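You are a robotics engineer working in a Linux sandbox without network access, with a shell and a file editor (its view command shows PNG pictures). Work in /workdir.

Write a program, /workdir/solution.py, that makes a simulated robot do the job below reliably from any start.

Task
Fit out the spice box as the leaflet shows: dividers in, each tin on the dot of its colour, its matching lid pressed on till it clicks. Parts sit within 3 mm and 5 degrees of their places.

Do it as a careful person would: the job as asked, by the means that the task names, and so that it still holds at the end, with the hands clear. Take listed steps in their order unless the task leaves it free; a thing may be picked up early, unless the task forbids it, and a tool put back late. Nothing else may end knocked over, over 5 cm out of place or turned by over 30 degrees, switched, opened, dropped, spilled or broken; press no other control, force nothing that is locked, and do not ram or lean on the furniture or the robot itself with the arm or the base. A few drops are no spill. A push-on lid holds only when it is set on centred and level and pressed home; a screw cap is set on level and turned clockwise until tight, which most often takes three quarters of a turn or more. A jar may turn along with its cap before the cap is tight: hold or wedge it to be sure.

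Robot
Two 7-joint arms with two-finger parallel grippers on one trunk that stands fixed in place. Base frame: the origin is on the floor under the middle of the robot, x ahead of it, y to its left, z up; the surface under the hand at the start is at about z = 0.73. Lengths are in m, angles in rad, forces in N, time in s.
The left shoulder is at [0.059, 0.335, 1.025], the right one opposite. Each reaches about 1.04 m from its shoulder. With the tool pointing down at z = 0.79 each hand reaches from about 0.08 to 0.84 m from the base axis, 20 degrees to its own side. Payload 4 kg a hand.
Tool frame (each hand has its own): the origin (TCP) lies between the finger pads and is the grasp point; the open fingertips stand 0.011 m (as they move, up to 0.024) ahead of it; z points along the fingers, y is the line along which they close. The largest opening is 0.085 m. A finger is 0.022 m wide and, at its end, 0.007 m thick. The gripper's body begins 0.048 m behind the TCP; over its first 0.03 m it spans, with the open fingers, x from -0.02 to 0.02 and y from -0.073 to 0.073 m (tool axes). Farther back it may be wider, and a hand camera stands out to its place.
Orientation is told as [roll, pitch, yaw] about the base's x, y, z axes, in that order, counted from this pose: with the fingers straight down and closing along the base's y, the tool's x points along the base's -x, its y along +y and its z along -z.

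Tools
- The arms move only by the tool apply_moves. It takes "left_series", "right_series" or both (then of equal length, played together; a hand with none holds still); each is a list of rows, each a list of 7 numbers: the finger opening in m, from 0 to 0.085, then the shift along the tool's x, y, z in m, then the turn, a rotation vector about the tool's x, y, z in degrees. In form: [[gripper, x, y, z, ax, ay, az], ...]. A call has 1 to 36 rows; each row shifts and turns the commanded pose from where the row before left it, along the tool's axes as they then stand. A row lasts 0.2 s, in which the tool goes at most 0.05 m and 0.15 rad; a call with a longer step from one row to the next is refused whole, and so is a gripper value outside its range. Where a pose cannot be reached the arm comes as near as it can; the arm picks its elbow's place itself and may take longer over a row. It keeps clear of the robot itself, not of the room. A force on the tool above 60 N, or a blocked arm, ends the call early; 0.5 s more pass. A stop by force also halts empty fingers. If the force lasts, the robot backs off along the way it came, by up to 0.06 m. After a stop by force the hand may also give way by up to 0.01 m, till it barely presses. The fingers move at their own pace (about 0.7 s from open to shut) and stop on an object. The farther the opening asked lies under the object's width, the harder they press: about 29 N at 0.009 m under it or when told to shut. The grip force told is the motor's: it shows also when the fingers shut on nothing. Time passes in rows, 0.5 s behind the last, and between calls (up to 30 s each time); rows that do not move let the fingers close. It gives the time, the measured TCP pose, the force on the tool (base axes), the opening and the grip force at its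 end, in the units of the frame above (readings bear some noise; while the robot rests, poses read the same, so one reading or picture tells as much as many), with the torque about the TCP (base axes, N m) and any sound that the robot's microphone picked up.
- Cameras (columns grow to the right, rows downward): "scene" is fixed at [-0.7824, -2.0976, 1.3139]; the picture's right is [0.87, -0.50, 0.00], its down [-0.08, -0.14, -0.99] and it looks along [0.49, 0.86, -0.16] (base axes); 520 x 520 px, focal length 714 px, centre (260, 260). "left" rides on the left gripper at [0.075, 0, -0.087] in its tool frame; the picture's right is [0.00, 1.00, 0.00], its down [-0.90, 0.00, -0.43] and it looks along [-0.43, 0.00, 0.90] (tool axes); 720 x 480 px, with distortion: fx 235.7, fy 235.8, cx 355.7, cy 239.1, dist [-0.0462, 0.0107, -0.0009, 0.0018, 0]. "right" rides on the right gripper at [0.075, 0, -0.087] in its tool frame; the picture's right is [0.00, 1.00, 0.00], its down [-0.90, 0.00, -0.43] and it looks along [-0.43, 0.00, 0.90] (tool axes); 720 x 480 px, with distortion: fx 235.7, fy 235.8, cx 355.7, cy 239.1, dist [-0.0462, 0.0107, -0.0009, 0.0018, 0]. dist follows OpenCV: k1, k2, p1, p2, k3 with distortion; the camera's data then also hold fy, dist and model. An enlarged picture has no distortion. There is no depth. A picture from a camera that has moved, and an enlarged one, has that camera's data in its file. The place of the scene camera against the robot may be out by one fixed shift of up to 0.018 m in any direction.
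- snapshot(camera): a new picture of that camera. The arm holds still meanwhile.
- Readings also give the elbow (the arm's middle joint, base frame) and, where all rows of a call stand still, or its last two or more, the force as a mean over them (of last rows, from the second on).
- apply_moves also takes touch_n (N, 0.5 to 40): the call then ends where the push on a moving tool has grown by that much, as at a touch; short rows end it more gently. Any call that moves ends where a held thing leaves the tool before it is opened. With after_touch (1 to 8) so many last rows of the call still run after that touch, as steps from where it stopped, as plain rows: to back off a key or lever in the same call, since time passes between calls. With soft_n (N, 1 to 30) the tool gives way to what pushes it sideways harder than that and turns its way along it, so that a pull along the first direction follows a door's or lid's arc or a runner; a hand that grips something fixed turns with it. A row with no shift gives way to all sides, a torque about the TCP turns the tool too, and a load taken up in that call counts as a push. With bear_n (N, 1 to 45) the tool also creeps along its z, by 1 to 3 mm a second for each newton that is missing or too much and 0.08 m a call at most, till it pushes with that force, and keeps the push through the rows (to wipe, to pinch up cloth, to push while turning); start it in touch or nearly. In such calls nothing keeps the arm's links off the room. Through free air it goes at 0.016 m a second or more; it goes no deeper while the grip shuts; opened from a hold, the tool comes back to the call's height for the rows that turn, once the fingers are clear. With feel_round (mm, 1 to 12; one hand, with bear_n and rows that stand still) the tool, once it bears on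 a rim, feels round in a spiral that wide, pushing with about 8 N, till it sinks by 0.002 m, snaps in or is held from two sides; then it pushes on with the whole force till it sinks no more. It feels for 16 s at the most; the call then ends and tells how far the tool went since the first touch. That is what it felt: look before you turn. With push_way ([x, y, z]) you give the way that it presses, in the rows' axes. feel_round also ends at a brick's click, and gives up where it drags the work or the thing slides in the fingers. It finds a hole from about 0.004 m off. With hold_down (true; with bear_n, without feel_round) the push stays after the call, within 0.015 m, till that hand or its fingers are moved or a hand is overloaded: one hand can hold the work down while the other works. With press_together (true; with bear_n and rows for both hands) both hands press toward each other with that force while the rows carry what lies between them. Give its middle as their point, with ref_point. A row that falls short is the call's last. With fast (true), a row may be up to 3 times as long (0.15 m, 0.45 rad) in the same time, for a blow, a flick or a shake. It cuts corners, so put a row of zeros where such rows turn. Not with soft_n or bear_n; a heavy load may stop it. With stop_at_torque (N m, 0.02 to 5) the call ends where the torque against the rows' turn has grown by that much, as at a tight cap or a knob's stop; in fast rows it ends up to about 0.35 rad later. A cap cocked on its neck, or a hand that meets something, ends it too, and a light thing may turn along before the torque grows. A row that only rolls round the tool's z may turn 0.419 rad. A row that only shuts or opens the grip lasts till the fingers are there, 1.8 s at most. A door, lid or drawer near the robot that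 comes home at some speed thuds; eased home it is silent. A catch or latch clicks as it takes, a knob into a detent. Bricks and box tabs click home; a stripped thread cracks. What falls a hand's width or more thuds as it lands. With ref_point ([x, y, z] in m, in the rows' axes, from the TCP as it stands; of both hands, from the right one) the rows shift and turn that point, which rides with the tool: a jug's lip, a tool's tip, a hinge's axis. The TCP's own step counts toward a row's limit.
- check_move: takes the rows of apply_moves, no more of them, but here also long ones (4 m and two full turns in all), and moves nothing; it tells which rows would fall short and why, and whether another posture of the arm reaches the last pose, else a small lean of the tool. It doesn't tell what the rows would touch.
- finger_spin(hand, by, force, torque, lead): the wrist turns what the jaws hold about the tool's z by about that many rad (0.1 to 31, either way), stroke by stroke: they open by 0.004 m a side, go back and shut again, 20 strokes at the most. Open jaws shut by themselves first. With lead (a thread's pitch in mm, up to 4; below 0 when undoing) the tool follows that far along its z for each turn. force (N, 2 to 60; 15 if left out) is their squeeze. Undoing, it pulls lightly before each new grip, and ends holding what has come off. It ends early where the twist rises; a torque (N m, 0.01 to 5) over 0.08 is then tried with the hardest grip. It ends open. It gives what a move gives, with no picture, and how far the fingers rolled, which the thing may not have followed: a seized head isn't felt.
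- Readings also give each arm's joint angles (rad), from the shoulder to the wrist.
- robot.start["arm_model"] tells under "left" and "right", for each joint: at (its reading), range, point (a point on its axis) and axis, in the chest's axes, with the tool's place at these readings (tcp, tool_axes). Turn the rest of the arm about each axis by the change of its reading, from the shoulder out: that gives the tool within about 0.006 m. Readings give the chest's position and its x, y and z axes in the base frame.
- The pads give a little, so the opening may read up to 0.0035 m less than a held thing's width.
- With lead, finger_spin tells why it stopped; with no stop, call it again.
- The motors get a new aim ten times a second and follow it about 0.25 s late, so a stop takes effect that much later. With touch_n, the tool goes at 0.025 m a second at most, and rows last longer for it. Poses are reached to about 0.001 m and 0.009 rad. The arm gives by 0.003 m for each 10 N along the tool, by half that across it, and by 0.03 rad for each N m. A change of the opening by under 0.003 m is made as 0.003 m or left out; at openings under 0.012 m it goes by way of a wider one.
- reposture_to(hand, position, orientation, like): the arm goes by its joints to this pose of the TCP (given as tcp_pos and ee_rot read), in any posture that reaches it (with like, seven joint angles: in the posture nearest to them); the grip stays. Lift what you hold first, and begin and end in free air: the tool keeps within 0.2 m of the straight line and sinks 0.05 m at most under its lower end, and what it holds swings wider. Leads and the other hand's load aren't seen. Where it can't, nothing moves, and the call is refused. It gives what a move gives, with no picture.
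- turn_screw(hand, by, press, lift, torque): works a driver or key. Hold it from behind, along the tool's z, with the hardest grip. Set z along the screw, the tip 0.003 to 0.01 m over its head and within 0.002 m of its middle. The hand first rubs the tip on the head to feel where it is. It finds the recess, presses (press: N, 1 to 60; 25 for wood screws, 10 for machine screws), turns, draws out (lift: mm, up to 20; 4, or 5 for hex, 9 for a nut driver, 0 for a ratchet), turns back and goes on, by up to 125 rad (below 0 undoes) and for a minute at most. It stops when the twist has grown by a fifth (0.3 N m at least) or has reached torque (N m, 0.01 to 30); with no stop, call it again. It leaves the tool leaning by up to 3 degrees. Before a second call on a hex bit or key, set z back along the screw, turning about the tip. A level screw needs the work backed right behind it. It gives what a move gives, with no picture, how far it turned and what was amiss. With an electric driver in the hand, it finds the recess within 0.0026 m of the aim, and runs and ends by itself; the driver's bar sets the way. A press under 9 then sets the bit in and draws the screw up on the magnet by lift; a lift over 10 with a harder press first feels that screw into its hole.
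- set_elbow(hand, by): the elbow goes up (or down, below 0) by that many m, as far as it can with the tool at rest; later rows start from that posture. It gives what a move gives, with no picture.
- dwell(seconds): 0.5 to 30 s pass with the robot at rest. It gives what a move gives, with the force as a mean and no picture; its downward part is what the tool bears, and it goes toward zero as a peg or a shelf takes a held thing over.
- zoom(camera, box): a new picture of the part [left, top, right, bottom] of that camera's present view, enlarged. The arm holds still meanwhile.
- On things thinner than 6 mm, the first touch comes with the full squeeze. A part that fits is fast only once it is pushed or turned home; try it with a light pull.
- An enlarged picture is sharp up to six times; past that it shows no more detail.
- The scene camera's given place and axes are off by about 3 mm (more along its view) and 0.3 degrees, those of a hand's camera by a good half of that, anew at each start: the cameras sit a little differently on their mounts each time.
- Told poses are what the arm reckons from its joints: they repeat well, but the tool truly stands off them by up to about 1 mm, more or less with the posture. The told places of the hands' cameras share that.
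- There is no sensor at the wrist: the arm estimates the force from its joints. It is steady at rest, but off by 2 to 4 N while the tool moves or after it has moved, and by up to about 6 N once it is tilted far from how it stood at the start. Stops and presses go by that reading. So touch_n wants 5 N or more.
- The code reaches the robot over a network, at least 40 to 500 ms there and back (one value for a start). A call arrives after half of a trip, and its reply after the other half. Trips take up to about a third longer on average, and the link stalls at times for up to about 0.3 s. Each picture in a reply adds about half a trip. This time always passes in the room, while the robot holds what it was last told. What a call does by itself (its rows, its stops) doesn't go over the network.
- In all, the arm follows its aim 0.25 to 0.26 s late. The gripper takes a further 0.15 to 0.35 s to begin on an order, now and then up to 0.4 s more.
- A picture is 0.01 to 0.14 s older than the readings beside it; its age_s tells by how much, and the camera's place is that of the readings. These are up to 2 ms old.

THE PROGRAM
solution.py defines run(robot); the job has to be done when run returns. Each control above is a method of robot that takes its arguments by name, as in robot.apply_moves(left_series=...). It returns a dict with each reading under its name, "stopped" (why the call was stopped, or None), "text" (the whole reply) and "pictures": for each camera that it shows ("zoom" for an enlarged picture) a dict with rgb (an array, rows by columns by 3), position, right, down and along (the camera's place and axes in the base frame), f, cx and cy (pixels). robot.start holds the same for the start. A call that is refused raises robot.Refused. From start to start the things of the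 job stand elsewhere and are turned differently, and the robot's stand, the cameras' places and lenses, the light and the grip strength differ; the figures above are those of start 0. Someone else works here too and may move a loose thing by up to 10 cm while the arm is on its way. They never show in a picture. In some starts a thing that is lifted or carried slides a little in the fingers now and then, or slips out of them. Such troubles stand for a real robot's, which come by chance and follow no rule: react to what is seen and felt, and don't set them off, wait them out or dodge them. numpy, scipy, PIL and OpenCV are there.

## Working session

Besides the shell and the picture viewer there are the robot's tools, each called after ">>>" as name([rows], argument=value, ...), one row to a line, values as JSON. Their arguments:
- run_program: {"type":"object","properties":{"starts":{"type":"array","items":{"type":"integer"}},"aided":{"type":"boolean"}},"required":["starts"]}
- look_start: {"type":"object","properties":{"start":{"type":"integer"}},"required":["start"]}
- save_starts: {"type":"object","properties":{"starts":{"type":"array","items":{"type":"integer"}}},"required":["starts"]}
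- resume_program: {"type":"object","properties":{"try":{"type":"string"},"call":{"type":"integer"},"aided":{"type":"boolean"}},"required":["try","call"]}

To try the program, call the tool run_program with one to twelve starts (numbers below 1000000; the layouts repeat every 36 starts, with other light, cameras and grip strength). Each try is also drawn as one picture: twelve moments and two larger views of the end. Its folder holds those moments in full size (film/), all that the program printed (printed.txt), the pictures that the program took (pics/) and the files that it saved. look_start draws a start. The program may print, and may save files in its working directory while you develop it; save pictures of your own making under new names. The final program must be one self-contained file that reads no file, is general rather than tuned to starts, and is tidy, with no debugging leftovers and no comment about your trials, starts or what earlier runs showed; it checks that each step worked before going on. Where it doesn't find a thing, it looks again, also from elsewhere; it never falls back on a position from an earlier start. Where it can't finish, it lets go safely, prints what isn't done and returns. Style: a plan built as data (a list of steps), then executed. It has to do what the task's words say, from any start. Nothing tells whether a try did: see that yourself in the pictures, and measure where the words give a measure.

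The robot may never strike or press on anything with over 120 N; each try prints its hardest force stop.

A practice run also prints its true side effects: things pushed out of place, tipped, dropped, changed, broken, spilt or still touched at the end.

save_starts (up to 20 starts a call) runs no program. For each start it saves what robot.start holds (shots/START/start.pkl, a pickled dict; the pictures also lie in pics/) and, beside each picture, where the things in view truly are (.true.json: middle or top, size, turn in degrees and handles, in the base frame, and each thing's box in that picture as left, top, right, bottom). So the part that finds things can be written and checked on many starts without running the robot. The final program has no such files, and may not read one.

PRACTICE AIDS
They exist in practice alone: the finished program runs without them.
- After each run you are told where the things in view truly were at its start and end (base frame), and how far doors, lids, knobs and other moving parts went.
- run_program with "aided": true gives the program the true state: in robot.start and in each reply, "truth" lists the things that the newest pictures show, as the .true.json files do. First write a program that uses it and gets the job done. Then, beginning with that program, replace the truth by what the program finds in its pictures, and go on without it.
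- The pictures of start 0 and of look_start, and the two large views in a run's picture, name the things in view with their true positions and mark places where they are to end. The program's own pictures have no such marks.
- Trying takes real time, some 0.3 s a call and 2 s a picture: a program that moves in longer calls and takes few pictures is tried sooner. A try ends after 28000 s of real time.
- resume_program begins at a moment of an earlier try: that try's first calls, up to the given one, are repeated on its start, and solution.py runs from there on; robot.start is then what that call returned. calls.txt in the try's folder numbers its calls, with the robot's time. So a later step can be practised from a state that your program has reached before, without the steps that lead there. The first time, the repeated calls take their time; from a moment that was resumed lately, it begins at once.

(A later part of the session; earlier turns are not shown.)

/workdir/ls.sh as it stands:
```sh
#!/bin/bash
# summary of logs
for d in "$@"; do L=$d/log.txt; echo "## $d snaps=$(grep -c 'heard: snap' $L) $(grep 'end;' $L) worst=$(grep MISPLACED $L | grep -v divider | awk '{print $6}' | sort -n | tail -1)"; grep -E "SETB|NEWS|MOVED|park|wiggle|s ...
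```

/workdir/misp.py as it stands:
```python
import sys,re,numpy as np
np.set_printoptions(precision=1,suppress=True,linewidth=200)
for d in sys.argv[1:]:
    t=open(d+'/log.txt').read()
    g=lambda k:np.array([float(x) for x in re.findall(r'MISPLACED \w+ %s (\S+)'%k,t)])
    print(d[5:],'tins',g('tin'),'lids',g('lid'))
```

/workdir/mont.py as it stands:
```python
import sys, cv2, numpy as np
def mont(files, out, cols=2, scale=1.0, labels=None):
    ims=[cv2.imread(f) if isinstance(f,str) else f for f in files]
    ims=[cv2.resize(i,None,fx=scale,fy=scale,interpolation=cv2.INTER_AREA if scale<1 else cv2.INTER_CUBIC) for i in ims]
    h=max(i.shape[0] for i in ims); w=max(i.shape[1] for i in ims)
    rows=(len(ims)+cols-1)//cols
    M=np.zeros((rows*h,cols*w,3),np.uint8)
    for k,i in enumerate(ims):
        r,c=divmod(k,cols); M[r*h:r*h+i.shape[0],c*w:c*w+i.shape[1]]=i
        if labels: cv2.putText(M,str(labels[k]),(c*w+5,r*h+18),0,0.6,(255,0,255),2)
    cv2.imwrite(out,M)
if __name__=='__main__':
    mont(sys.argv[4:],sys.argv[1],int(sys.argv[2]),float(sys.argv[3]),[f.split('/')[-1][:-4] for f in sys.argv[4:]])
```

>>> run_program(starts=[3,11,18,0,7,5], aided=true)

```text
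start 3: the program ran to its end; ended at 1288 s after 597 calls; force stops 0; side effects: none; picture: runs/024_start3/film.png
truly, at the start (base frame, m): spice box middle [0.455, 0.351, 0.754], turned -91.0 degrees; long divider middle [0.681, 0.3, 0.754], turned -90.0 degrees; short divider middle [0.596, 0.239, 0.746], turned -109.0 degrees; short divider middle [0.527, 0.149, 0.746], turned 95.0 degrees; short divider middle [0.761, 0.3, 0.754], turned -90.0 degrees; red tin middle [0.64, 0.739, 0.759], turned 72.0 degrees; yellow tin middle [0.728, 0.652, 0.759], turned -135.0 degrees; green tin middle [0.406, 0.52, 0.759], turned -73.0 degrees; blue tin middle [0.687, 0.476, 0.759], turned 10.0 degrees; orange tin middle [0.567, 0.476, 0.759], turned -157.0 degrees; black tin middle [0.491, 0.613, 0.759], turned -82.0 degrees; white tin middle [0.62, 0.349, 0.759], turned 2.0 degrees; purple tin middle [0.388, 0.707, 0.759], turned -173.0 degrees; red lid middle [0.562, -0.065, 0.737], turned -60.0 degrees; yellow lid middle [0.616, 0.044, 0.737], turned -22.0 degrees; green lid middle [0.583, 0.13, 0.737], turned -116.0 degrees
truly, at the end (base frame, m): spice box middle [0.455, 0.351, 0.754], turned -91.0 degrees; long divider middle [0.668, 0.281, 0.752], turned -87.0 degrees; short divider middle [0.596, 0.239, 0.746], turned -109.0 degrees; short divider middle [0.527, 0.149, 0.746], turned 95.0 degrees; short divider middle [0.761, 0.3, 0.754], turned -90.0 degrees; red tin middle [0.64, 0.739, 0.759], turned 72.0 degrees; yellow tin middle [0.728, 0.652, 0.759], turned -135.0 degrees; green tin middle [0.406, 0.52, 0.759], turned -73.0 degrees; blue tin middle [0.687, 0.476, 0.759], turned 10.0 degrees; orange tin middle [0.567,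 0.476, 0.759], turned -157.0 degrees; black tin middle [0.491, 0.613, 0.759], turned -82.0 degrees; white tin middle [0.62, 0.349, 0.759], turned 2.0 degrees; purple tin middle [0.388, 0.707, 0.759], turned -173.0 degrees; red lid middle [0.562, -0.065, 0.737], turned -60.0 degrees; yellow lid middle [0.616, 0.044, 0.737], turned -22.0 degrees; green lid middle [0.583, 0.13, 0.737], turned -116.0 degrees
long divider: stopped in row 2 (left hand): the held thing left the tool; the commanded pose is now the measured one
long divider: the long divider is nowhere in sight
long divider: the long divider is nowhere in sight
long divider: the long divider is nowhere in sight
long divider: the long divider is nowhere in sight
long divider: the long divider is nowhere in sight
long divider: the long divider is nowhere in sight
long divider: the long divider is nowhere in sight
long divider: the long divider is nowhere in sight
long divider: the long divider is nowhere in sight
Not done: long divider, short divider, short divider, short divider, blue tin, green tin, yellow tin, red tin, purple tin, white tin, black tin, orange tin, blue lid, green lid, yellow lid, red lid, purple lid, white lid, black lid, orange lid

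start 11: the program ran to its end; ended at 915 s after 732 calls; force stops 0; side effects: none; picture: runs/024_start11/film.png
truly, at the start (base frame, m): spice box middle [0.561, 0.3, 0.754], turned -90.0 degrees; long divider middle [0.681, 0.3, 0.754], turned -90.0 degrees; short divider middle [0.721, 0.374, 0.754], turned -90.0 degrees; short divider middle [0.704, 0.136, 0.734], turned 179.0 degrees; short divider middle [0.761, 0.3, 0.754], turned -90.0 degrees; red tin middle [0.581, 0.571, 0.759], turned 61.0 degrees; yellow tin middle [0.306, 0.592, 0.759], turned -73.0 degrees; green tin middle [0.744, 0.576, 0.759], turned 155.0 degrees; blue tin middle [0.459, 0.521, 0.759], turned 88.0 degrees; orange tin middle [0.594, 0.486, 0.759], turned 145.0 degrees; black tin middle [0.405, 0.657, 0.759], turned 127.0 degrees; white tin middle [0.697, 0.506, 0.759], turned -172.0 degrees; purple tin middle [0.658, 0.668, 0.759], turned -167.0 degrees; red lid middle [0.434, -0.119, 0.737], turned 100.0 degrees; yellow lid middle [0.714, 0.095, 0.737], turned -163.0 degrees; green lid middle [0.494, 0.028, 0.737], turned 116.0 degrees
truly, at the end (base frame, m): spice box middle [0.561, 0.3, 0.754], turned -90.0 degrees; long divider middle [0.561, 0.3, 0.762], turned -90.0 degrees; short divider middle [0.56, 0.358, 0.762], turned -180.0 degrees; short divider middle [0.561, 0.242, 0.762], turned 0.0 degrees; short divider middle [0.561, 0.3, 0.762], turned 0.0 degrees; red tin middle [0.59, 0.387, 0.775], turned 77.0 degrees; yellow tin middle [0.591, 0.329, 0.775], turned -73.0 degrees; green tin middle [0.591, 0.271, 0.775], turned 137.0 degrees; blue tin middle [0.589, 0.214, 0.775], turned 57.0 degrees; orange tin middle [0.532, 0.387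, 0.775], turned 175.0 degrees; black tin middle [0.532, 0.329, 0.775], turned 127.0 degrees; white tin middle [0.532, 0.271, 0.775], turned 143.0 degrees; purple tin middle [0.534, 0.214, 0.775], turned 163.0 degrees; red lid middle [0.59, 0.387, 0.801], turned 100.0 degrees; yellow lid middle [0.591, 0.329, 0.801], turned 168.0 degrees; green lid middle [0.591, 0.271, 0.801], turned 12.0 degrees
green tin: the green tin is not where it was

start 18: the program ran to its end; ended at 618 s after 448 calls; force stops 0; side effects: none; picture: runs/024_start18/film.png
truly, at the start (base frame, m): spice box middle [0.613, 0.405, 0.754], turned -90.0 degrees; long divider middle [0.697, 0.317, 0.734], turned -90.0 degrees; short divider middle [0.745, 0.721, 0.746], turned -94.0 degrees; short divider middle [0.749, 0.594, 0.746], turned -130.0 degrees; short divider middle [0.486, 0.403, 0.746], turned -123.0 degrees; red tin middle [0.483, 0.587, 0.759], turned 160.0 degrees; yellow tin middle [0.65, 0.704, 0.759], turned 12.0 degrees; green tin middle [0.563, 0.585, 0.759], turned -51.0 degrees; blue tin middle [0.654, 0.607, 0.759], turned -108.0 degrees; orange tin middle [0.631, 0.782, 0.759], turned -118.0 degrees; black tin middle [0.457, 0.766, 0.759], turned -174.0 degrees; white tin middle [0.491, 0.504, 0.759], turned 126.0 degrees; purple tin middle [0.413, 0.655, 0.759], turned -176.0 degrees; red lid middle [0.514, 0.227, 0.737], turned -87.0 degrees; yellow lid middle [0.534, 0.115, 0.737], turned 105.0 degrees; green lid middle [0.647, 0.223, 0.737], turned 86.0 degrees
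truly, at the end (base frame, m): spice box middle [0.612, 0.405, 0.754], turned -90.0 degrees; long divider middle [0.612, 0.405, 0.762], turned 90.0 degrees; short divider middle [0.613, 0.348, 0.762], turned 0.0 degrees; short divider middle [0.612, 0.406, 0.762], turned 0.0 degrees; short divider middle [0.612, 0.463, 0.762], turned -179.0 degrees; red tin middle [0.64, 0.493, 0.775], turned 175.0 degrees; yellow tin middle [0.641, 0.436, 0.775], turned 28.0 degrees; green tin middle [0.641, 0.377, 0.775], turned -125.0 degrees; blue tin middle [0.642, 0.319, 0.775], turned -123.0 degrees; orange tin middle [0.631, 0.782, 0.759], turned -118.0 degrees; black tin middle [0.457, 0.766, 0.759], turned -174.0 degrees; white tin middle [0.491, 0.504, 0.759], turned 126.0 degrees; purple tin middle [0.415, 0.653, 0.759], turned -171.0 degrees; red lid middle [0.514, 0.227, 0.737], turned -87.0 degrees; yellow lid middle [0.534, 0.115, 0.737], turned 105.0 degrees; green lid middle [0.421, 0.26, 0.737], turned 86.0 degrees
long divider: stopped in row 2 (left hand): the held thing left the tool; the commanded pose is now the measured one
short divider: the short divider has slid in the fingers
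purple tin: stopped in row 2 (left hand): the held thing left the tool; the commanded pose is now the measured one
purple tin: a pose was out of reach
purple tin: a pose was out of reach
purple tin: a pose was out of reach
purple tin: a pose was out of reach
purple tin: a pose was out of reach
purple tin: a pose was out of reach
purple tin: a pose was out of reach
purple tin: a pose was out of reach
purple tin: a pose was out of reach
Not done: purple tin, white tin, black tin, orange tin, blue lid, green lid, yellow lid, red lid, purple lid, white lid, black lid, orange lid
a pose was out of reach

start 0: the program ran to its end; ended at 1196 s after 796 calls; force stops 0; side effects: none; picture: runs/024_start0/film.png
truly, at the start (base frame, m): spice box middle [0.491, 0.35, 0.754], turned 15.0 degrees; long divider middle [0.672, 0.312, 0.754], turned -92.0 degrees; short divider middle [0.715, 0.384, 0.754], turned -92.0 degrees; short divider middle [0.741, 0.59, 0.746], turned -82.0 degrees; short divider middle [0.632, 0.088, 0.746], turned 86.0 degrees; red tin middle [0.568, 0.73, 0.759], turned -144.0 degrees; yellow tin middle [0.466, 0.74, 0.759], turned 131.0 degrees; green tin middle [0.439, 0.493, 0.759], turned -11.0 degrees; blue tin middle [0.665, 0.673, 0.759], turned -39.0 degrees; orange tin middle [0.527, 0.519, 0.759], turned 113.0 degrees; black tin middle [0.313, 0.555, 0.759], turned 39.0 degrees; white tin middle [0.403, 0.588, 0.759], turned 141.0 degrees; purple tin middle [0.636, 0.587, 0.759], turned -28.0 degrees; red lid middle [0.57, 0.08, 0.737], turned -173.0 degrees; yellow lid middle [0.736, 0.101, 0.737], turned -101.0 degrees; green lid middle [0.402, 0.101, 0.737], turned 14.0 degrees
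truly, at the end (base frame, m): spice box middle [0.491, 0.35, 0.754], turned 15.0 degrees; long divider middle [0.491, 0.35, 0.762], turned -166.0 degrees; short divider middle [0.491, 0.35, 0.762], turned 105.0 degrees; short divider middle [0.547, 0.364, 0.762], turned -75.0 degrees; short divider middle [0.435, 0.336, 0.762], turned 105.0 degrees; red tin middle [0.568, 0.73, 0.759], turned -144.0 degrees; yellow tin middle [0.466, 0.74, 0.759], turned 131.0 degrees; green tin middle [0.439, 0.493, 0.759], turned -11.0 degrees; blue tin middle [0.577, 0.556, 0.751], turned 29.0 degrees; orange tin middle [0.527, 0.519, 0.759], turned 113.0 degrees; black tin middle [0.313, 0.555, 0.759], turned 39.0 degrees; white tin middle [0.403, 0.588, 0.759], turned 141.0 degrees; purple tin middle [0.636, 0.587, 0.759], turned -28.0 degrees; red lid middle [0.57, 0.08, 0.737], turned -173.0 degrees; yellow lid middle [0.736, 0.101, 0.737], turned -101.0 degrees; green lid middle [0.402, 0.101, 0.737], turned 14.0 degrees
short divider: the short divider does not go into its place
blue tin: stopped in row 6 (left hand): the held thing left the tool; the commanded pose is now the measured one
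blue tin: the blue tin is nowhere in sight
blue tin: the blue tin is nowhere in sight
blue tin: the blue tin is nowhere in sight
blue tin: the blue tin is nowhere in sight
blue tin: the blue tin is nowhere in sight
blue tin: the blue tin is nowhere in sight
blue tin: the blue tin is nowhere in sight
blue tin: the blue tin is nowhere in sight
blue tin: the blue tin is nowhere in sight
Not done: blue tin, green tin, yellow tin, red tin, purple tin, white tin, black tin, orange tin, blue lid, green lid, yellow lid, red lid, purple lid, white lid, black lid, orange lid

start 7: the program ran to its end; ended at 1107 s after 787 calls; force stops 0; side effects: none; picture: runs/024_start7/film.png
truly, at the start (base frame, m): spice box middle [0.485, 0.278, 0.754], turned -15.0 degrees; long divider middle [0.781, 0.3, 0.754], turned -90.0 degrees; short divider middle [0.884, 0.627, 0.746], turned 9.0 degrees; short divider middle [0.68, 0.114, 0.746], turned -93.0 degrees; short divider middle [0.706, 0.254, 0.746], turned 109.0 degrees; red tin middle [0.488, 0.431, 0.759], turned 54.0 degrees; yellow tin middle [0.668, 0.411, 0.759], turned 28.0 degrees; green tin middle [0.608, 0.485, 0.759], turned -30.0 degrees; blue tin middle [0.652, 0.559, 0.759], turned 145.0 degrees; orange tin middle [0.752, 0.619, 0.759], turned 49.0 degrees; black tin middle [0.79, 0.699, 0.759], turned 35.0 degrees; white tin middle [0.739, 0.498, 0.759], turned -129.0 degrees; purple tin middle [0.429, 0.588, 0.759], turned -96.0 degrees; red lid middle [0.418, 0.053, 0.737], turned 160.0 degrees; yellow lid middle [0.761, 0.113, 0.737], turned 46.0 degrees; green lid middle [0.75, -0.085, 0.737], turned 84.0 degrees
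truly, at the end (base frame, m): spice box middle [0.485, 0.278, 0.754], turned -15.0 degrees; long divider middle [0.485, 0.278, 0.762], turned -15.0 degrees; short divider middle [0.54, 0.262, 0.762], turned 75.0 degrees; short divider middle [0.485, 0.278, 0.762], turned -105.0 degrees; short divider middle [0.429, 0.293, 0.762], turned -105.0 degrees; red tin middle [0.41, 0.328, 0.775], turned 53.0 degrees; yellow tin middle [0.465, 0.314, 0.775], turned 28.0 degrees; blue tin middle [0.577, 0.284, 0.775], turned 144.0 degrees; orange tin middle [0.394, 0.272, 0.775], turned 48.0 degrees; black tin middle [0.45, 0.257, 0.775], turned 35.0 degrees; white tin middle [0.506, 0.243, 0.775], turned -115.0 degrees; purple tin middle [0.561, 0.228, 0.775], turned -97.0 degrees; red lid middle [0.418, 0.053, 0.737], turned 160.0 degrees; yellow lid middle [0.761, 0.113, 0.737], turned 46.0 degrees; green lid middle [0.58, 0.403, 0.737], turned 172.0 degrees; blue lid middle [0.577, 0.284, 0.801], turned 135.0 degrees
green lid: the green tin is not where it was
green lid: the green tin is not where it was
green lid: the green tin is not where it was
green lid: the green tin is not where it was
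green lid: the green tin is not where it was
green lid: the green tin is not where it was
green lid: the green tin is not where it was
green lid: the green tin is not where it was
green lid: the green tin is not where it was
green lid: the green tin is not where it was
Not done: green lid, yellow lid, red lid, purple lid, white lid, black lid, orange lid

start 5: the program ran to its end; ended at 1238 s after 872 calls; force stops 0; side effects: none; picture: runs/024_start5/film.png
truly, at the start (base frame, m): spice box middle [0.567, 0.293, 0.754], turned -90.0 degrees; long divider middle [0.669, 0.331, 0.754], turned -90.0 degrees; short divider middle [0.613, 0.605, 0.746], turned 68.0 degrees; short divider middle [0.456, 0.064, 0.746], turned -8.0 degrees; short divider middle [0.749, 0.331, 0.754], turned -90.0 degrees; red tin middle [0.55, 0.473, 0.759], turned 91.0 degrees; yellow tin middle [0.644, 0.776, 0.759], turned 163.0 degrees; green tin middle [0.379, 0.45, 0.759], turned -159.0 degrees; blue tin middle [0.449, 0.415, 0.759], turned -159.0 degrees; orange tin middle [0.806, 0.638, 0.759], turned -166.0 degrees; black tin middle [0.736, 0.548, 0.759], turned 45.0 degrees; white tin middle [0.476, 0.701, 0.759], turned -42.0 degrees; purple tin middle [0.538, 0.61, 0.759], turned 108.0 degrees; red lid middle [0.425, 0.283, 0.737], turned -124.0 degrees; yellow lid middle [0.711, 0.095, 0.737], turned 94.0 degrees; green lid middle [0.474, 0.122, 0.737], turned -15.0 degrees
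truly, at the end (base frame, m): spice box middle [0.567, 0.293, 0.754], turned -90.0 degrees; long divider middle [0.567, 0.293, 0.762], turned -90.0 degrees; short divider middle [0.568, 0.293, 0.762], turned 0.0 degrees; short divider middle [0.567, 0.351, 0.762], turned 0.0 degrees; short divider middle [0.567, 0.235, 0.762], turned 180.0 degrees; red tin middle [0.598, 0.381, 0.775], turned 122.0 degrees; green tin middle [0.598, 0.263, 0.775], turned 141.0 degrees; blue tin middle [0.6, 0.206, 0.775], turned -174.0 degrees; orange tin middle [0.541, 0.38, 0.775], turned -136.0 degrees; black tin middle [0.539, 0.322, 0.775], turned 75.0 degrees; white tin middle [0.54, 0.265, 0.775], turned -15.0 degrees; purple tin middle [0.538, 0.206, 0.775], turned 64.0 degrees; red lid middle [0.598, 0.381, 0.801], turned -169.0 degrees; yellow lid middle [0.598, 0.322, 0.801], turned 154.0 degrees; green lid middle [0.598, 0.263, 0.801], turned 15.0 degrees; blue lid middle [0.6, 0.206, 0.801], turned 152.0 degrees
yellow tin: the yellow tin is not where it was
purple tin: the purple tin has slid in the fingers
white tin: stopped in row 5 (left hand): the held thing left the tool; the commanded pose is now the measured one
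```

```bash
cd /workdir; N=12 W=170 ./ls.sh runs/024_start*; python3 misp.py runs/024_start* | cut -c1-200
```

```text
## runs/024_start0 snaps=0 [796 1196s] end; real 878 pics 323 worst=
[66 104s]    wiggle 0.0015
[102 148s]    wiggle 0.0015
[139 198s]    wiggle 0.0015
[177 254s]    wiggle 0.0015
[185 263s]    wiggle 0.0025
[193 271s] SETBACK Setback the short divider does not go into its place
[196 275s]    park short divider
[226 316s]    wiggle 0.0015
[251 349s]    NEWS apply_moves ['heard: thud', 'stopped in row 6 (left hand): the held thing left the tool; the commanded pose is now the measured one']
[251 349s] SETBACK Setback stopped in row 6 (left hand): the held thing left the tool; the commanded pose is now the measured one
[284 388s] found False 15 box [491.81 349.75 754.  ] rpy[ 0.    0.   14.68] mount [ 0.57 -0.43 -0.17] rpy[-0.07  0.    0.  ] table [4.95 0.3  0.06]
[314 436s] found False 15 box [491.91 349.93 754.  ] rpy[ 0.    0.   14.68] mount [ 0.57 -0.43 -0.17] rpy[-0.07  0.    0.  ] table [4.95 0.3  0.06]
## runs/024_start11 snaps=8 [732 915s] end; real 633 pics 171 worst=1.73
[66 94s]    wiggle 0.0015
[102 138s]    wiggle 0.0015
[138 180s]    wiggle 0.0015
[160 205s]    hand_over short divider
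[170 226s]    park short divider
[203 273s]    wiggle 0.0015
[246 323s]       TRUE MOVED green tin [0.744, 0.576, 0.759]->[0.798, 0.599, 0.759] tilt 0 yaw 155.0->152.0
[246 323s] SETBACK Lost the green tin is not where it was
[401 519s]    shift white tin
[415 535s]       TRUE MOVED white tin [0.53, 0.272, 0.775]->[0.532, 0.272, 0.775] tilt 0 yaw 143.0->143.0
## runs/024_start18 snaps=0 [448 618s] end; real 474 pics 111 worst=1.79
[53 89s]    park green lid
[69 114s]    NEWS apply_moves ['stopped in row 2 (left hand): the held thing left the tool; the commanded pose is now the measured one']
[69 114s] SETBACK Setback stopped in row 2 (left hand): the held thing left the tool; the commanded pose is now the measured one
[111 189s]    hand_over long divider
[122 225s]    park long divider
[155 272s]    wiggle 0.0015
[191 314s]    wiggle 0.0015
[204 328s]    NEWS check_move ['left hand would fall short: row 5, 6 (row 5: joint 7 at its end (1 is at the shoulder); short by 0.068 m and 0.0 rad; another posture of t
[228 362s]    wiggle 0.0015
[241 377s]    NEWS check_move ['left hand would fall short: row 5, 6, 7, 8 (row 5: joint 7 at its end (1 is at the shoulder); short by 0.007 m and 0.07 rad; another postu
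[256 400s] SETBACK Setback the short divider has slid in the fingers
[259 404s]    park short divider
## runs/024_start3 snaps=0 [597 1288s] end; real 1093 pics 294 worst=
[52 90s]    NEWS apply_moves ['stopped in row 2 (left hand): the held thing left the tool; the commanded pose is now the measured one']
[52 90s] SETBACK Setback stopped in row 2 (left hand): the held thing left the tool; the commanded pose is now the measured one
[85 134s] found False 19 box [454.57 349.99 754.  ] rpy[  0.     0.   -91.32] mount [ 3.07  1.   -4.07] rpy[-0.06 -0.06 -0.03] table [4.95 0.4  0.1 ]
[115 199s] found False 18 box [454.79 349.94 754.  ] rpy[  0.     0.   -91.28] mount [ 3.07  1.   -4.07] rpy[-0.06 -0.06 -0.03] table [4.95 0.39 0.1 ]
[115 199s] SETBACK Lost the long divider is nowhere in sight
[145 266s] found False 19 box [454.63 350.09 754.  ] rpy[  0.    0.  -91.3] mount [ 3.07  1.   -4.07] rpy[-0.06 -0.06 -0.03] table [4.97 0.4  0.1 ]
[175 332s] found False 18 box [454.89 350.19 754.  ] rpy[  0.     0.   -91.28] mount [ 3.07  1.   -4.07] rpy[-0.06 -0.06 -0.03] table [4.95 0.39 0.1 ]
[175 332s] SETBACK Lost the long divider is nowhere in sight
[205 400s] found False 19 box [454.54 350.06 754.  ] rpy[  0.    0.  -91.3] mount [ 3.07  1.   -4.07] rpy[-0.06 -0.06 -0.03] table [4.95 0.4  0.1 ]
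[235 466s] found False 18 box [454.83 350.04 754.  ] rpy[  0.     0.   -91.26] mount [ 3.07  1.   -4.07] rpy[-0.06 -0.06 -0.03] table [4.94 0.4  0.1 ]
[235 466s] SETBACK Lost the long divider is nowhere in sight
[265 534s] found False 19 box [454.54 349.93 754.  ] rpy[  0.    0.  -91.3] mount [ 3.07  1.   -4.07] rpy[-0.06 -0.06 -0.03] table [4.96 0.4  0.1 ]
## runs/024_start5 snaps=8 [872 1238s] end; real 776 pics 207 worst=3.65
[66 110s]    wiggle 0.0015
[102 157s]    wiggle 0.0015
[139 205s]    wiggle 0.0015
[175 253s]    wiggle 0.0015
[247 352s]       TRUE MOVED yellow tin [0.644, 0.776, 0.759]->[0.576, 0.768, 0.759] tilt 0 yaw 163.0->169.0
[247 352s] SETBACK Lost the yellow tin is not where it was
[341 490s] SETBACK Setback the purple tin has slid in the fingers
[344 494s]    park purple tin
[385 552s]    NEWS apply_moves ['stopped in row 5 (left hand): the held thing left the tool; the commanded pose is now the measured one']
[385 552s] SETBACK Setback stopped in row 5 (left hand): the held thing left the tool; the commanded pose is now the measured one
[588 840s]    shift yellow lid
[641 909s]    shift red lid
## runs/024_start7 snaps=1 [787 1107s] end; real 900 pics 256 worst=2.02
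[66 104s]    wiggle 0.0015
[102 148s]    wiggle 0.0015
[138 193s]    wiggle 0.0015
[175 243s]    wiggle 0.0015
[323 426s]    shift white tin
[337 442s]       TRUE MOVED white tin [0.505, 0.241, 0.775]->[0.506, 0.243, 0.775] tilt 0 yaw -115.0->-115.0
[361 474s]    shift black tin
[439 573s]    shift blue lid
[459 595s]       TRUE MOVED blue tin [0.579, 0.283, 0.775]->[0.577, 0.284, 0.775] tilt 0 yaw 144.0->144.0
[472 616s] SETBACK Lost the green tin is not where it was
[506 671s] SETBACK Lost the green tin is not where it was
[540 724s] SETBACK Lost the green tin is not where it was
024_start0 tins [] lids []
024_start11 tins [0.9 1.1 0.8 0.1 0.9 1.7 0.1 0.5 0.7] lids [1.4 0.8 0.8 0.3 1.7 0.5 0.3 0.2 1.4 0.4 0.6 0.3 1.7 0.6 0.4 0.4]
024_start18 tins [0.6 0.3 1.8 0.8 0.7] lids []
024_start3 tins [] lids []
024_start5 tins [1.1 0.8 1.  0.4 0.7 0.5 1.6 0.6] lids [0.8 1.4 1.9 1.1 3.3 3.4 0.5 1.2 1.2 0.9 1.4 3.6 0.7 1.5 1.2 3.1 3.5 1.1 0.8 1.1 0.8 1.3]
024_start7 tins [1.6 0.8 0.5 0.8 0.6 1.7 1.2 1.7 0.9 1.1] lids [2. 1.]
```

```bash
cd /workdir && f(){ grep -v -E "cand|calibrate|genexpr" runs/024_start$1/log.txt | cut -c1-${3:-175} | awk -v a=$2 -v b=$4 -F'[[ ]' '$2>=a && $2<=b'; }; echo "## 18"; f 18 385 260 425 | tail -14; echo "## 7"; f 7 459 175 472; echo "## 5";  f 5 570 150 610 | grep -v "press tip"; echo "## 0"; f 0 165 150 193
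```

```text
## 18
[407 580s]    choice left 66 cost 0.0 at [412.75 655.17 790.43] ang [-135.    0.    0.] open 58
[409 582s]    fit locate tin pic99 d=[-0.08 -1.39  0.  ] r=[0. 0. 0.] sup=0.99 top=0.99 end=0.00 n=184
[411 584s]    settle n=2 err=0.66 dz=6.0
[412 588s]    lower to 790 left=-0.9 went=61.9 drift=[-0.2 -0.1] F=[ 0.8 -1.2  0.9] w=58.5/58.0
[413 588s]    fit locate tin pic100 d=[-0.09 -0.35  0.  ] r=[0. 0. 0.] sup=1.00 top=1.00 end=0.00 n=192
[414 589s]    grip 30 -> 42.1
[415 589s]       TRUE held purple tin off(tool) [ 0.7  -0.96 -0.  ] tilt 0/0.1 yaw -176.0/-134.9
[415 589s]    fit take tin pic101 d=[ 0.2  -0.06 -0.07] r=[-0.   -0.23 -0.  ] sup=1.00 top=1.00 end=0.00 n=192
[417 592s]    NEWS apply_moves ['stopped in row 2 (left hand): the held thing left the tool; the commanded pose is now the measured one']
[417 592s] SETBACK Setback stopped in row 2 (left hand): the held thing left the tool; the commanded pose is now the measured one
[420 595s] survey from pic 102
[423 599s]    NEWS apply_moves ['left hand out of reach, approached as far as the arm can: row 1 (row 1: joint 6, 7 at its end (1 is at the shoulder); short by 0.014 m and 0.0 rad)']
[423 599s] SETBACK Setback a pose was out of reach
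[423 599s] survey from pic 103
## 7
[459 595s]       TRUE MOVED blue tin [0.579, 0.283, 0.775]->[0.577, 0.284, 0.775] tilt 0 yaw 144.0->144.0
[459 595s]    fit locate box pic107 d=[ 0.02 -0.33  0.  ] r=[0.   0.   0.02] sup=0.99 top=1.00 end=0.96 n=102
[459 595s]    fit locate lid pic107 d=[-0.13 -1.    0.  ] r=[0. 0. 0.] sup=0.85 top=0.94 end=0.00 n=109
[459 595s]    MISPLACED blue lid 1.01 [-0.62  0.8  -0.  ]
[459 595s] == green lid
[460 595s]    choice left 33 cost 24.1 at [744.27 -80.07 755.89] ang [135.   0.  24.] open 64
[462 602s]    fit locate lid pic108 d=[-0.24  1.17  0.  ] r=[0. 0. 0.] sup=1.00 top=1.00 end=0.00 n=72
[463 603s]    settle n=1 err=0.71 dz=9.3
[464 606s]    lower to 756 left=-0.7 went=65.0 drift=[ 0.1 -0.6] F=[-0.6  0.   2. ] w=63.9/64.2
[465 606s]    fit locate lid pic109 d=[0.04 0.17 0.  ] r=[0. 0. 0.] sup=1.00 top=1.00 end=0.00 n=72
[466 608s]    grip 36 -> 47.9
[467 608s]       TRUE held green lid off(tool) [1.5  0.34 0.4 ] tilt 0/0.2 yaw 83.0/134.9
[467 608s]    fit take lid pic110 d=[-0.36  0.    0.96] r=[ 0.   -0.38 -0.  ] sup=1.00 top=1.00 end=0.00 n=72
[470 611s]    choice left 7 cost 6.8 at [515.76 295.66 821.46] ang [-150.42    0.     24.24] open 56
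[472 616s]       TRUE held green lid off(tool) [ 0.51  1.33 -0.62] tilt 0/0.3 yaw 158.0/-150.4
[472 616s]    fit locate box pic111 d=[-0.68 -0.34  0.  ] r=[ 0.    0.   -0.01] sup=0.96 top=0.95 end=1.00 n=81
[472 616s]    fit locate tin pic111 d=[0. 0. 0.] r=[0. 0. 0.] sup=0.00 top=0.00 end=0.00 n=0
[472 616s] SETBACK Lost the green tin is not where it was
## 5
[574 819s]    settle n=6 err=0.35 dz=2.0
[575 822s]    lower to 815 left=3.3 went=15.7 drift=[ 0.6 -0.1] F=[-0.8  1.2  1.9] w=48.3/36.2
[576 823s]    grip 56 -> 56.4
[580 829s]    settle n=1 err=0.64 dz=6.5
[581 831s]    lower to 829 left=2.9 went=11.6 drift=[0.3 0. ] F=[-3.3 -1.4  0.8] w=0.0/0.0
[585 837s]    NEWS apply_moves ['heard: snap']
[588 840s]    fit locate box pic150 d=[ 0.02 -3.11  0.  ] r=[0.   0.   0.07] sup=0.94 top=0.93 end=1.00 n=123
[588 840s]    fit locate lid pic150 d=[-2.78  2.68  0.  ] r=[0. 0. 0.] sup=0.88 top=0.94 end=0.00 n=112
[588 840s]    MISPLACED yellow lid 1.91 [-0.58  1.83 -0.  ]
[588 840s]    shift yellow lid
[589 840s]    choice left 30 cost 0.4 at [599.56 322.47 817.68] ang [-135.21    0.      0.  ] open 64
[591 842s]    fit locate lid pic151 d=[0.15 0.24 0.  ] r=[0. 0. 0.] sup=0.95 top=0.99 end=0.00 n=112
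[592 843s]    settle n=1 err=0.77 dz=7.5
[593 847s]    lower to 818 left=-0.1 went=62.6 drift=[0.9 0.3] F=[-2.8  1.4  0.8] w=64.9/64.2
[594 847s]    fit locate lid pic152 d=[0.18 0.14 0.  ] r=[0. 0. 0.] sup=0.99 top=1.00 end=0.00 n=119
[595 849s]    grip 36 -> 48.3
[599 854s]    settle n=3 err=0.32 dz=4.5
[600 856s]    lower to 815 left=2.8 went=7.7 drift=[0.2 0. ] F=[-2.3 -0.1  3.3] w=48.3/36.2
[601 857s]    grip 56 -> 56.4
[604 860s]    fit locate box pic153 d=[ 0.09 -0.08  0.  ] r=[0.   0.   0.01] sup=0.98 top=0.98 end=1.00 n=109
[604 860s]    fit locate lid pic153 d=[-0.86  0.59  0.  ] r=[0. 0. 0.] sup=0.90 top=0.97 end=0.00 n=112
[604 860s]    MISPLACED yellow lid 1.05 [-0.19  1.03 -0.  ]
[604 860s] == red lid
[605 860s]    choice left 66 cost 0.0 at [425.88 282.42 753.48] ang [180.   0.   0.] open 64
[607 864s]    fit locate lid pic154 d=[-0.01  0.1   0.  ] r=[0. 0. 0.] sup=0.92 top=1.00 end=0.00 n=110
[608 865s]    settle n=1 err=0.69 dz=6.8
[609 869s]    lower to 753 left=-0.9 went=62.7 drift=[0.1 0.3] F=[-2.8  0.8  0.6] w=64.3/64.2
[610 869s]    fit locate lid pic155 d=[-0.35  0.28  0.  ] r=[0. 0. 0.] sup=0.99 top=1.00 end=0.00 n=119
## 0
[166 242s]       TRUE held short divider off(tool) [-0.16  0.44  2.35] tilt 4/0.2 yaw 105.0/-75.2
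[166 242s]    fit locate box pic42 d=[-0.09 -0.05  0.  ] r=[0.   0.   0.02] sup=1.00 top=1.00 end=1.00 n=353
[168 244s]       TRUE held short divider off(tool) [-0.3   0.39  1.92] tilt 4/0.2 yaw 105.0/-75.2
[168 244s]    marks 5 0.80 pic 43
[168 244s]    fit set_in short pic43 d=[ 0.47 -0.34 -2.02] r=[0.   0.   0.09] sup=0.83 top=1.00 end=0.53 n=41
[168 244s]    fit locate box pic43 d=[ 0.22 -0.18  0.  ] r=[ 0.    0.   -0.03] sup=1.00 top=1.00 end=1.00 n=255
[176 253s]    settle n=8 err=0.43 dz=-0.4
[177 254s]    lower to 817 left=0.1 went=1.0 drift=[0.3 0.3] F=[-0.8  1.3  4.5] w=8.1/0.0
[177 254s]    wiggle 0.0015
[185 263s]    lower to 782 left=30.4 went=3.2 drift=[ 0.4 -0.4] F=[-1.4  0.6  1.1] w=8.1/0.0
[185 263s]    wiggle 0.0025
[193 271s]    lower to 782 left=29.7 went=0.5 drift=[-0.1  0.4] F=[-0.9  1.6  1.5] w=8.1/0.0
[193 271s] SETBACK Setback the short divider does not go into its place
```

```bash
cd /workdir && grep -E "fit locate box" runs/024_start5/log.txt | awk '{print $6,$7,$8,$9}' | sed 's/ 0\..*$//' | tail -42 | tr '\n' ' '; python3 rf.py runs/024_start5 view/a.png 150:0 153:0
```

```text
pic79 d=[ pic83 d=[0.06 pic85 d=[ pic89 d=[-0.09 -0.31 pic94 d=[-0.43 -0.07 pic96 d=[ pic118 d=[-0.23 -0.09 pic120 d=[0.25 pic124 d=[ pic126 d=[-0.04 -0.1 pic130 d=[0.54 pic132 d=[0.07 pic136 d=[-1.05 3.29 pic138 d=[ pic142 d=[0.56 2.88 pic144 d=[-0.09 -2.53 pic148 d=[-0.2 3.09 pic150 d=[ pic153 d=[ pic157 d=[-0.57 3.04 pic159 d=[ pic162 d=[ pic165 d=[-0.28 pic169 d=[-0.12 -0.33 pic171 d=[-0.17 pic175 d=[ pic177 d=[-0.15 pic181 d=[ pic183 d=[0.07 pic187 d=[ pic189 d=[-0.38 pic190 d=[-0.47 2.7 pic193 d=[-0.14 pic194 d=[-0.05 -3.48 pic195 d=[0.28 pic196 d=[0.27 3.35 pic199 d=[-0.07 -3.19 pic202 d=[ pic203 d=[-0.68 -0.17 pic204 d=[0.06 pic205 d=[0.2 pic206 d=[0.28 
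```

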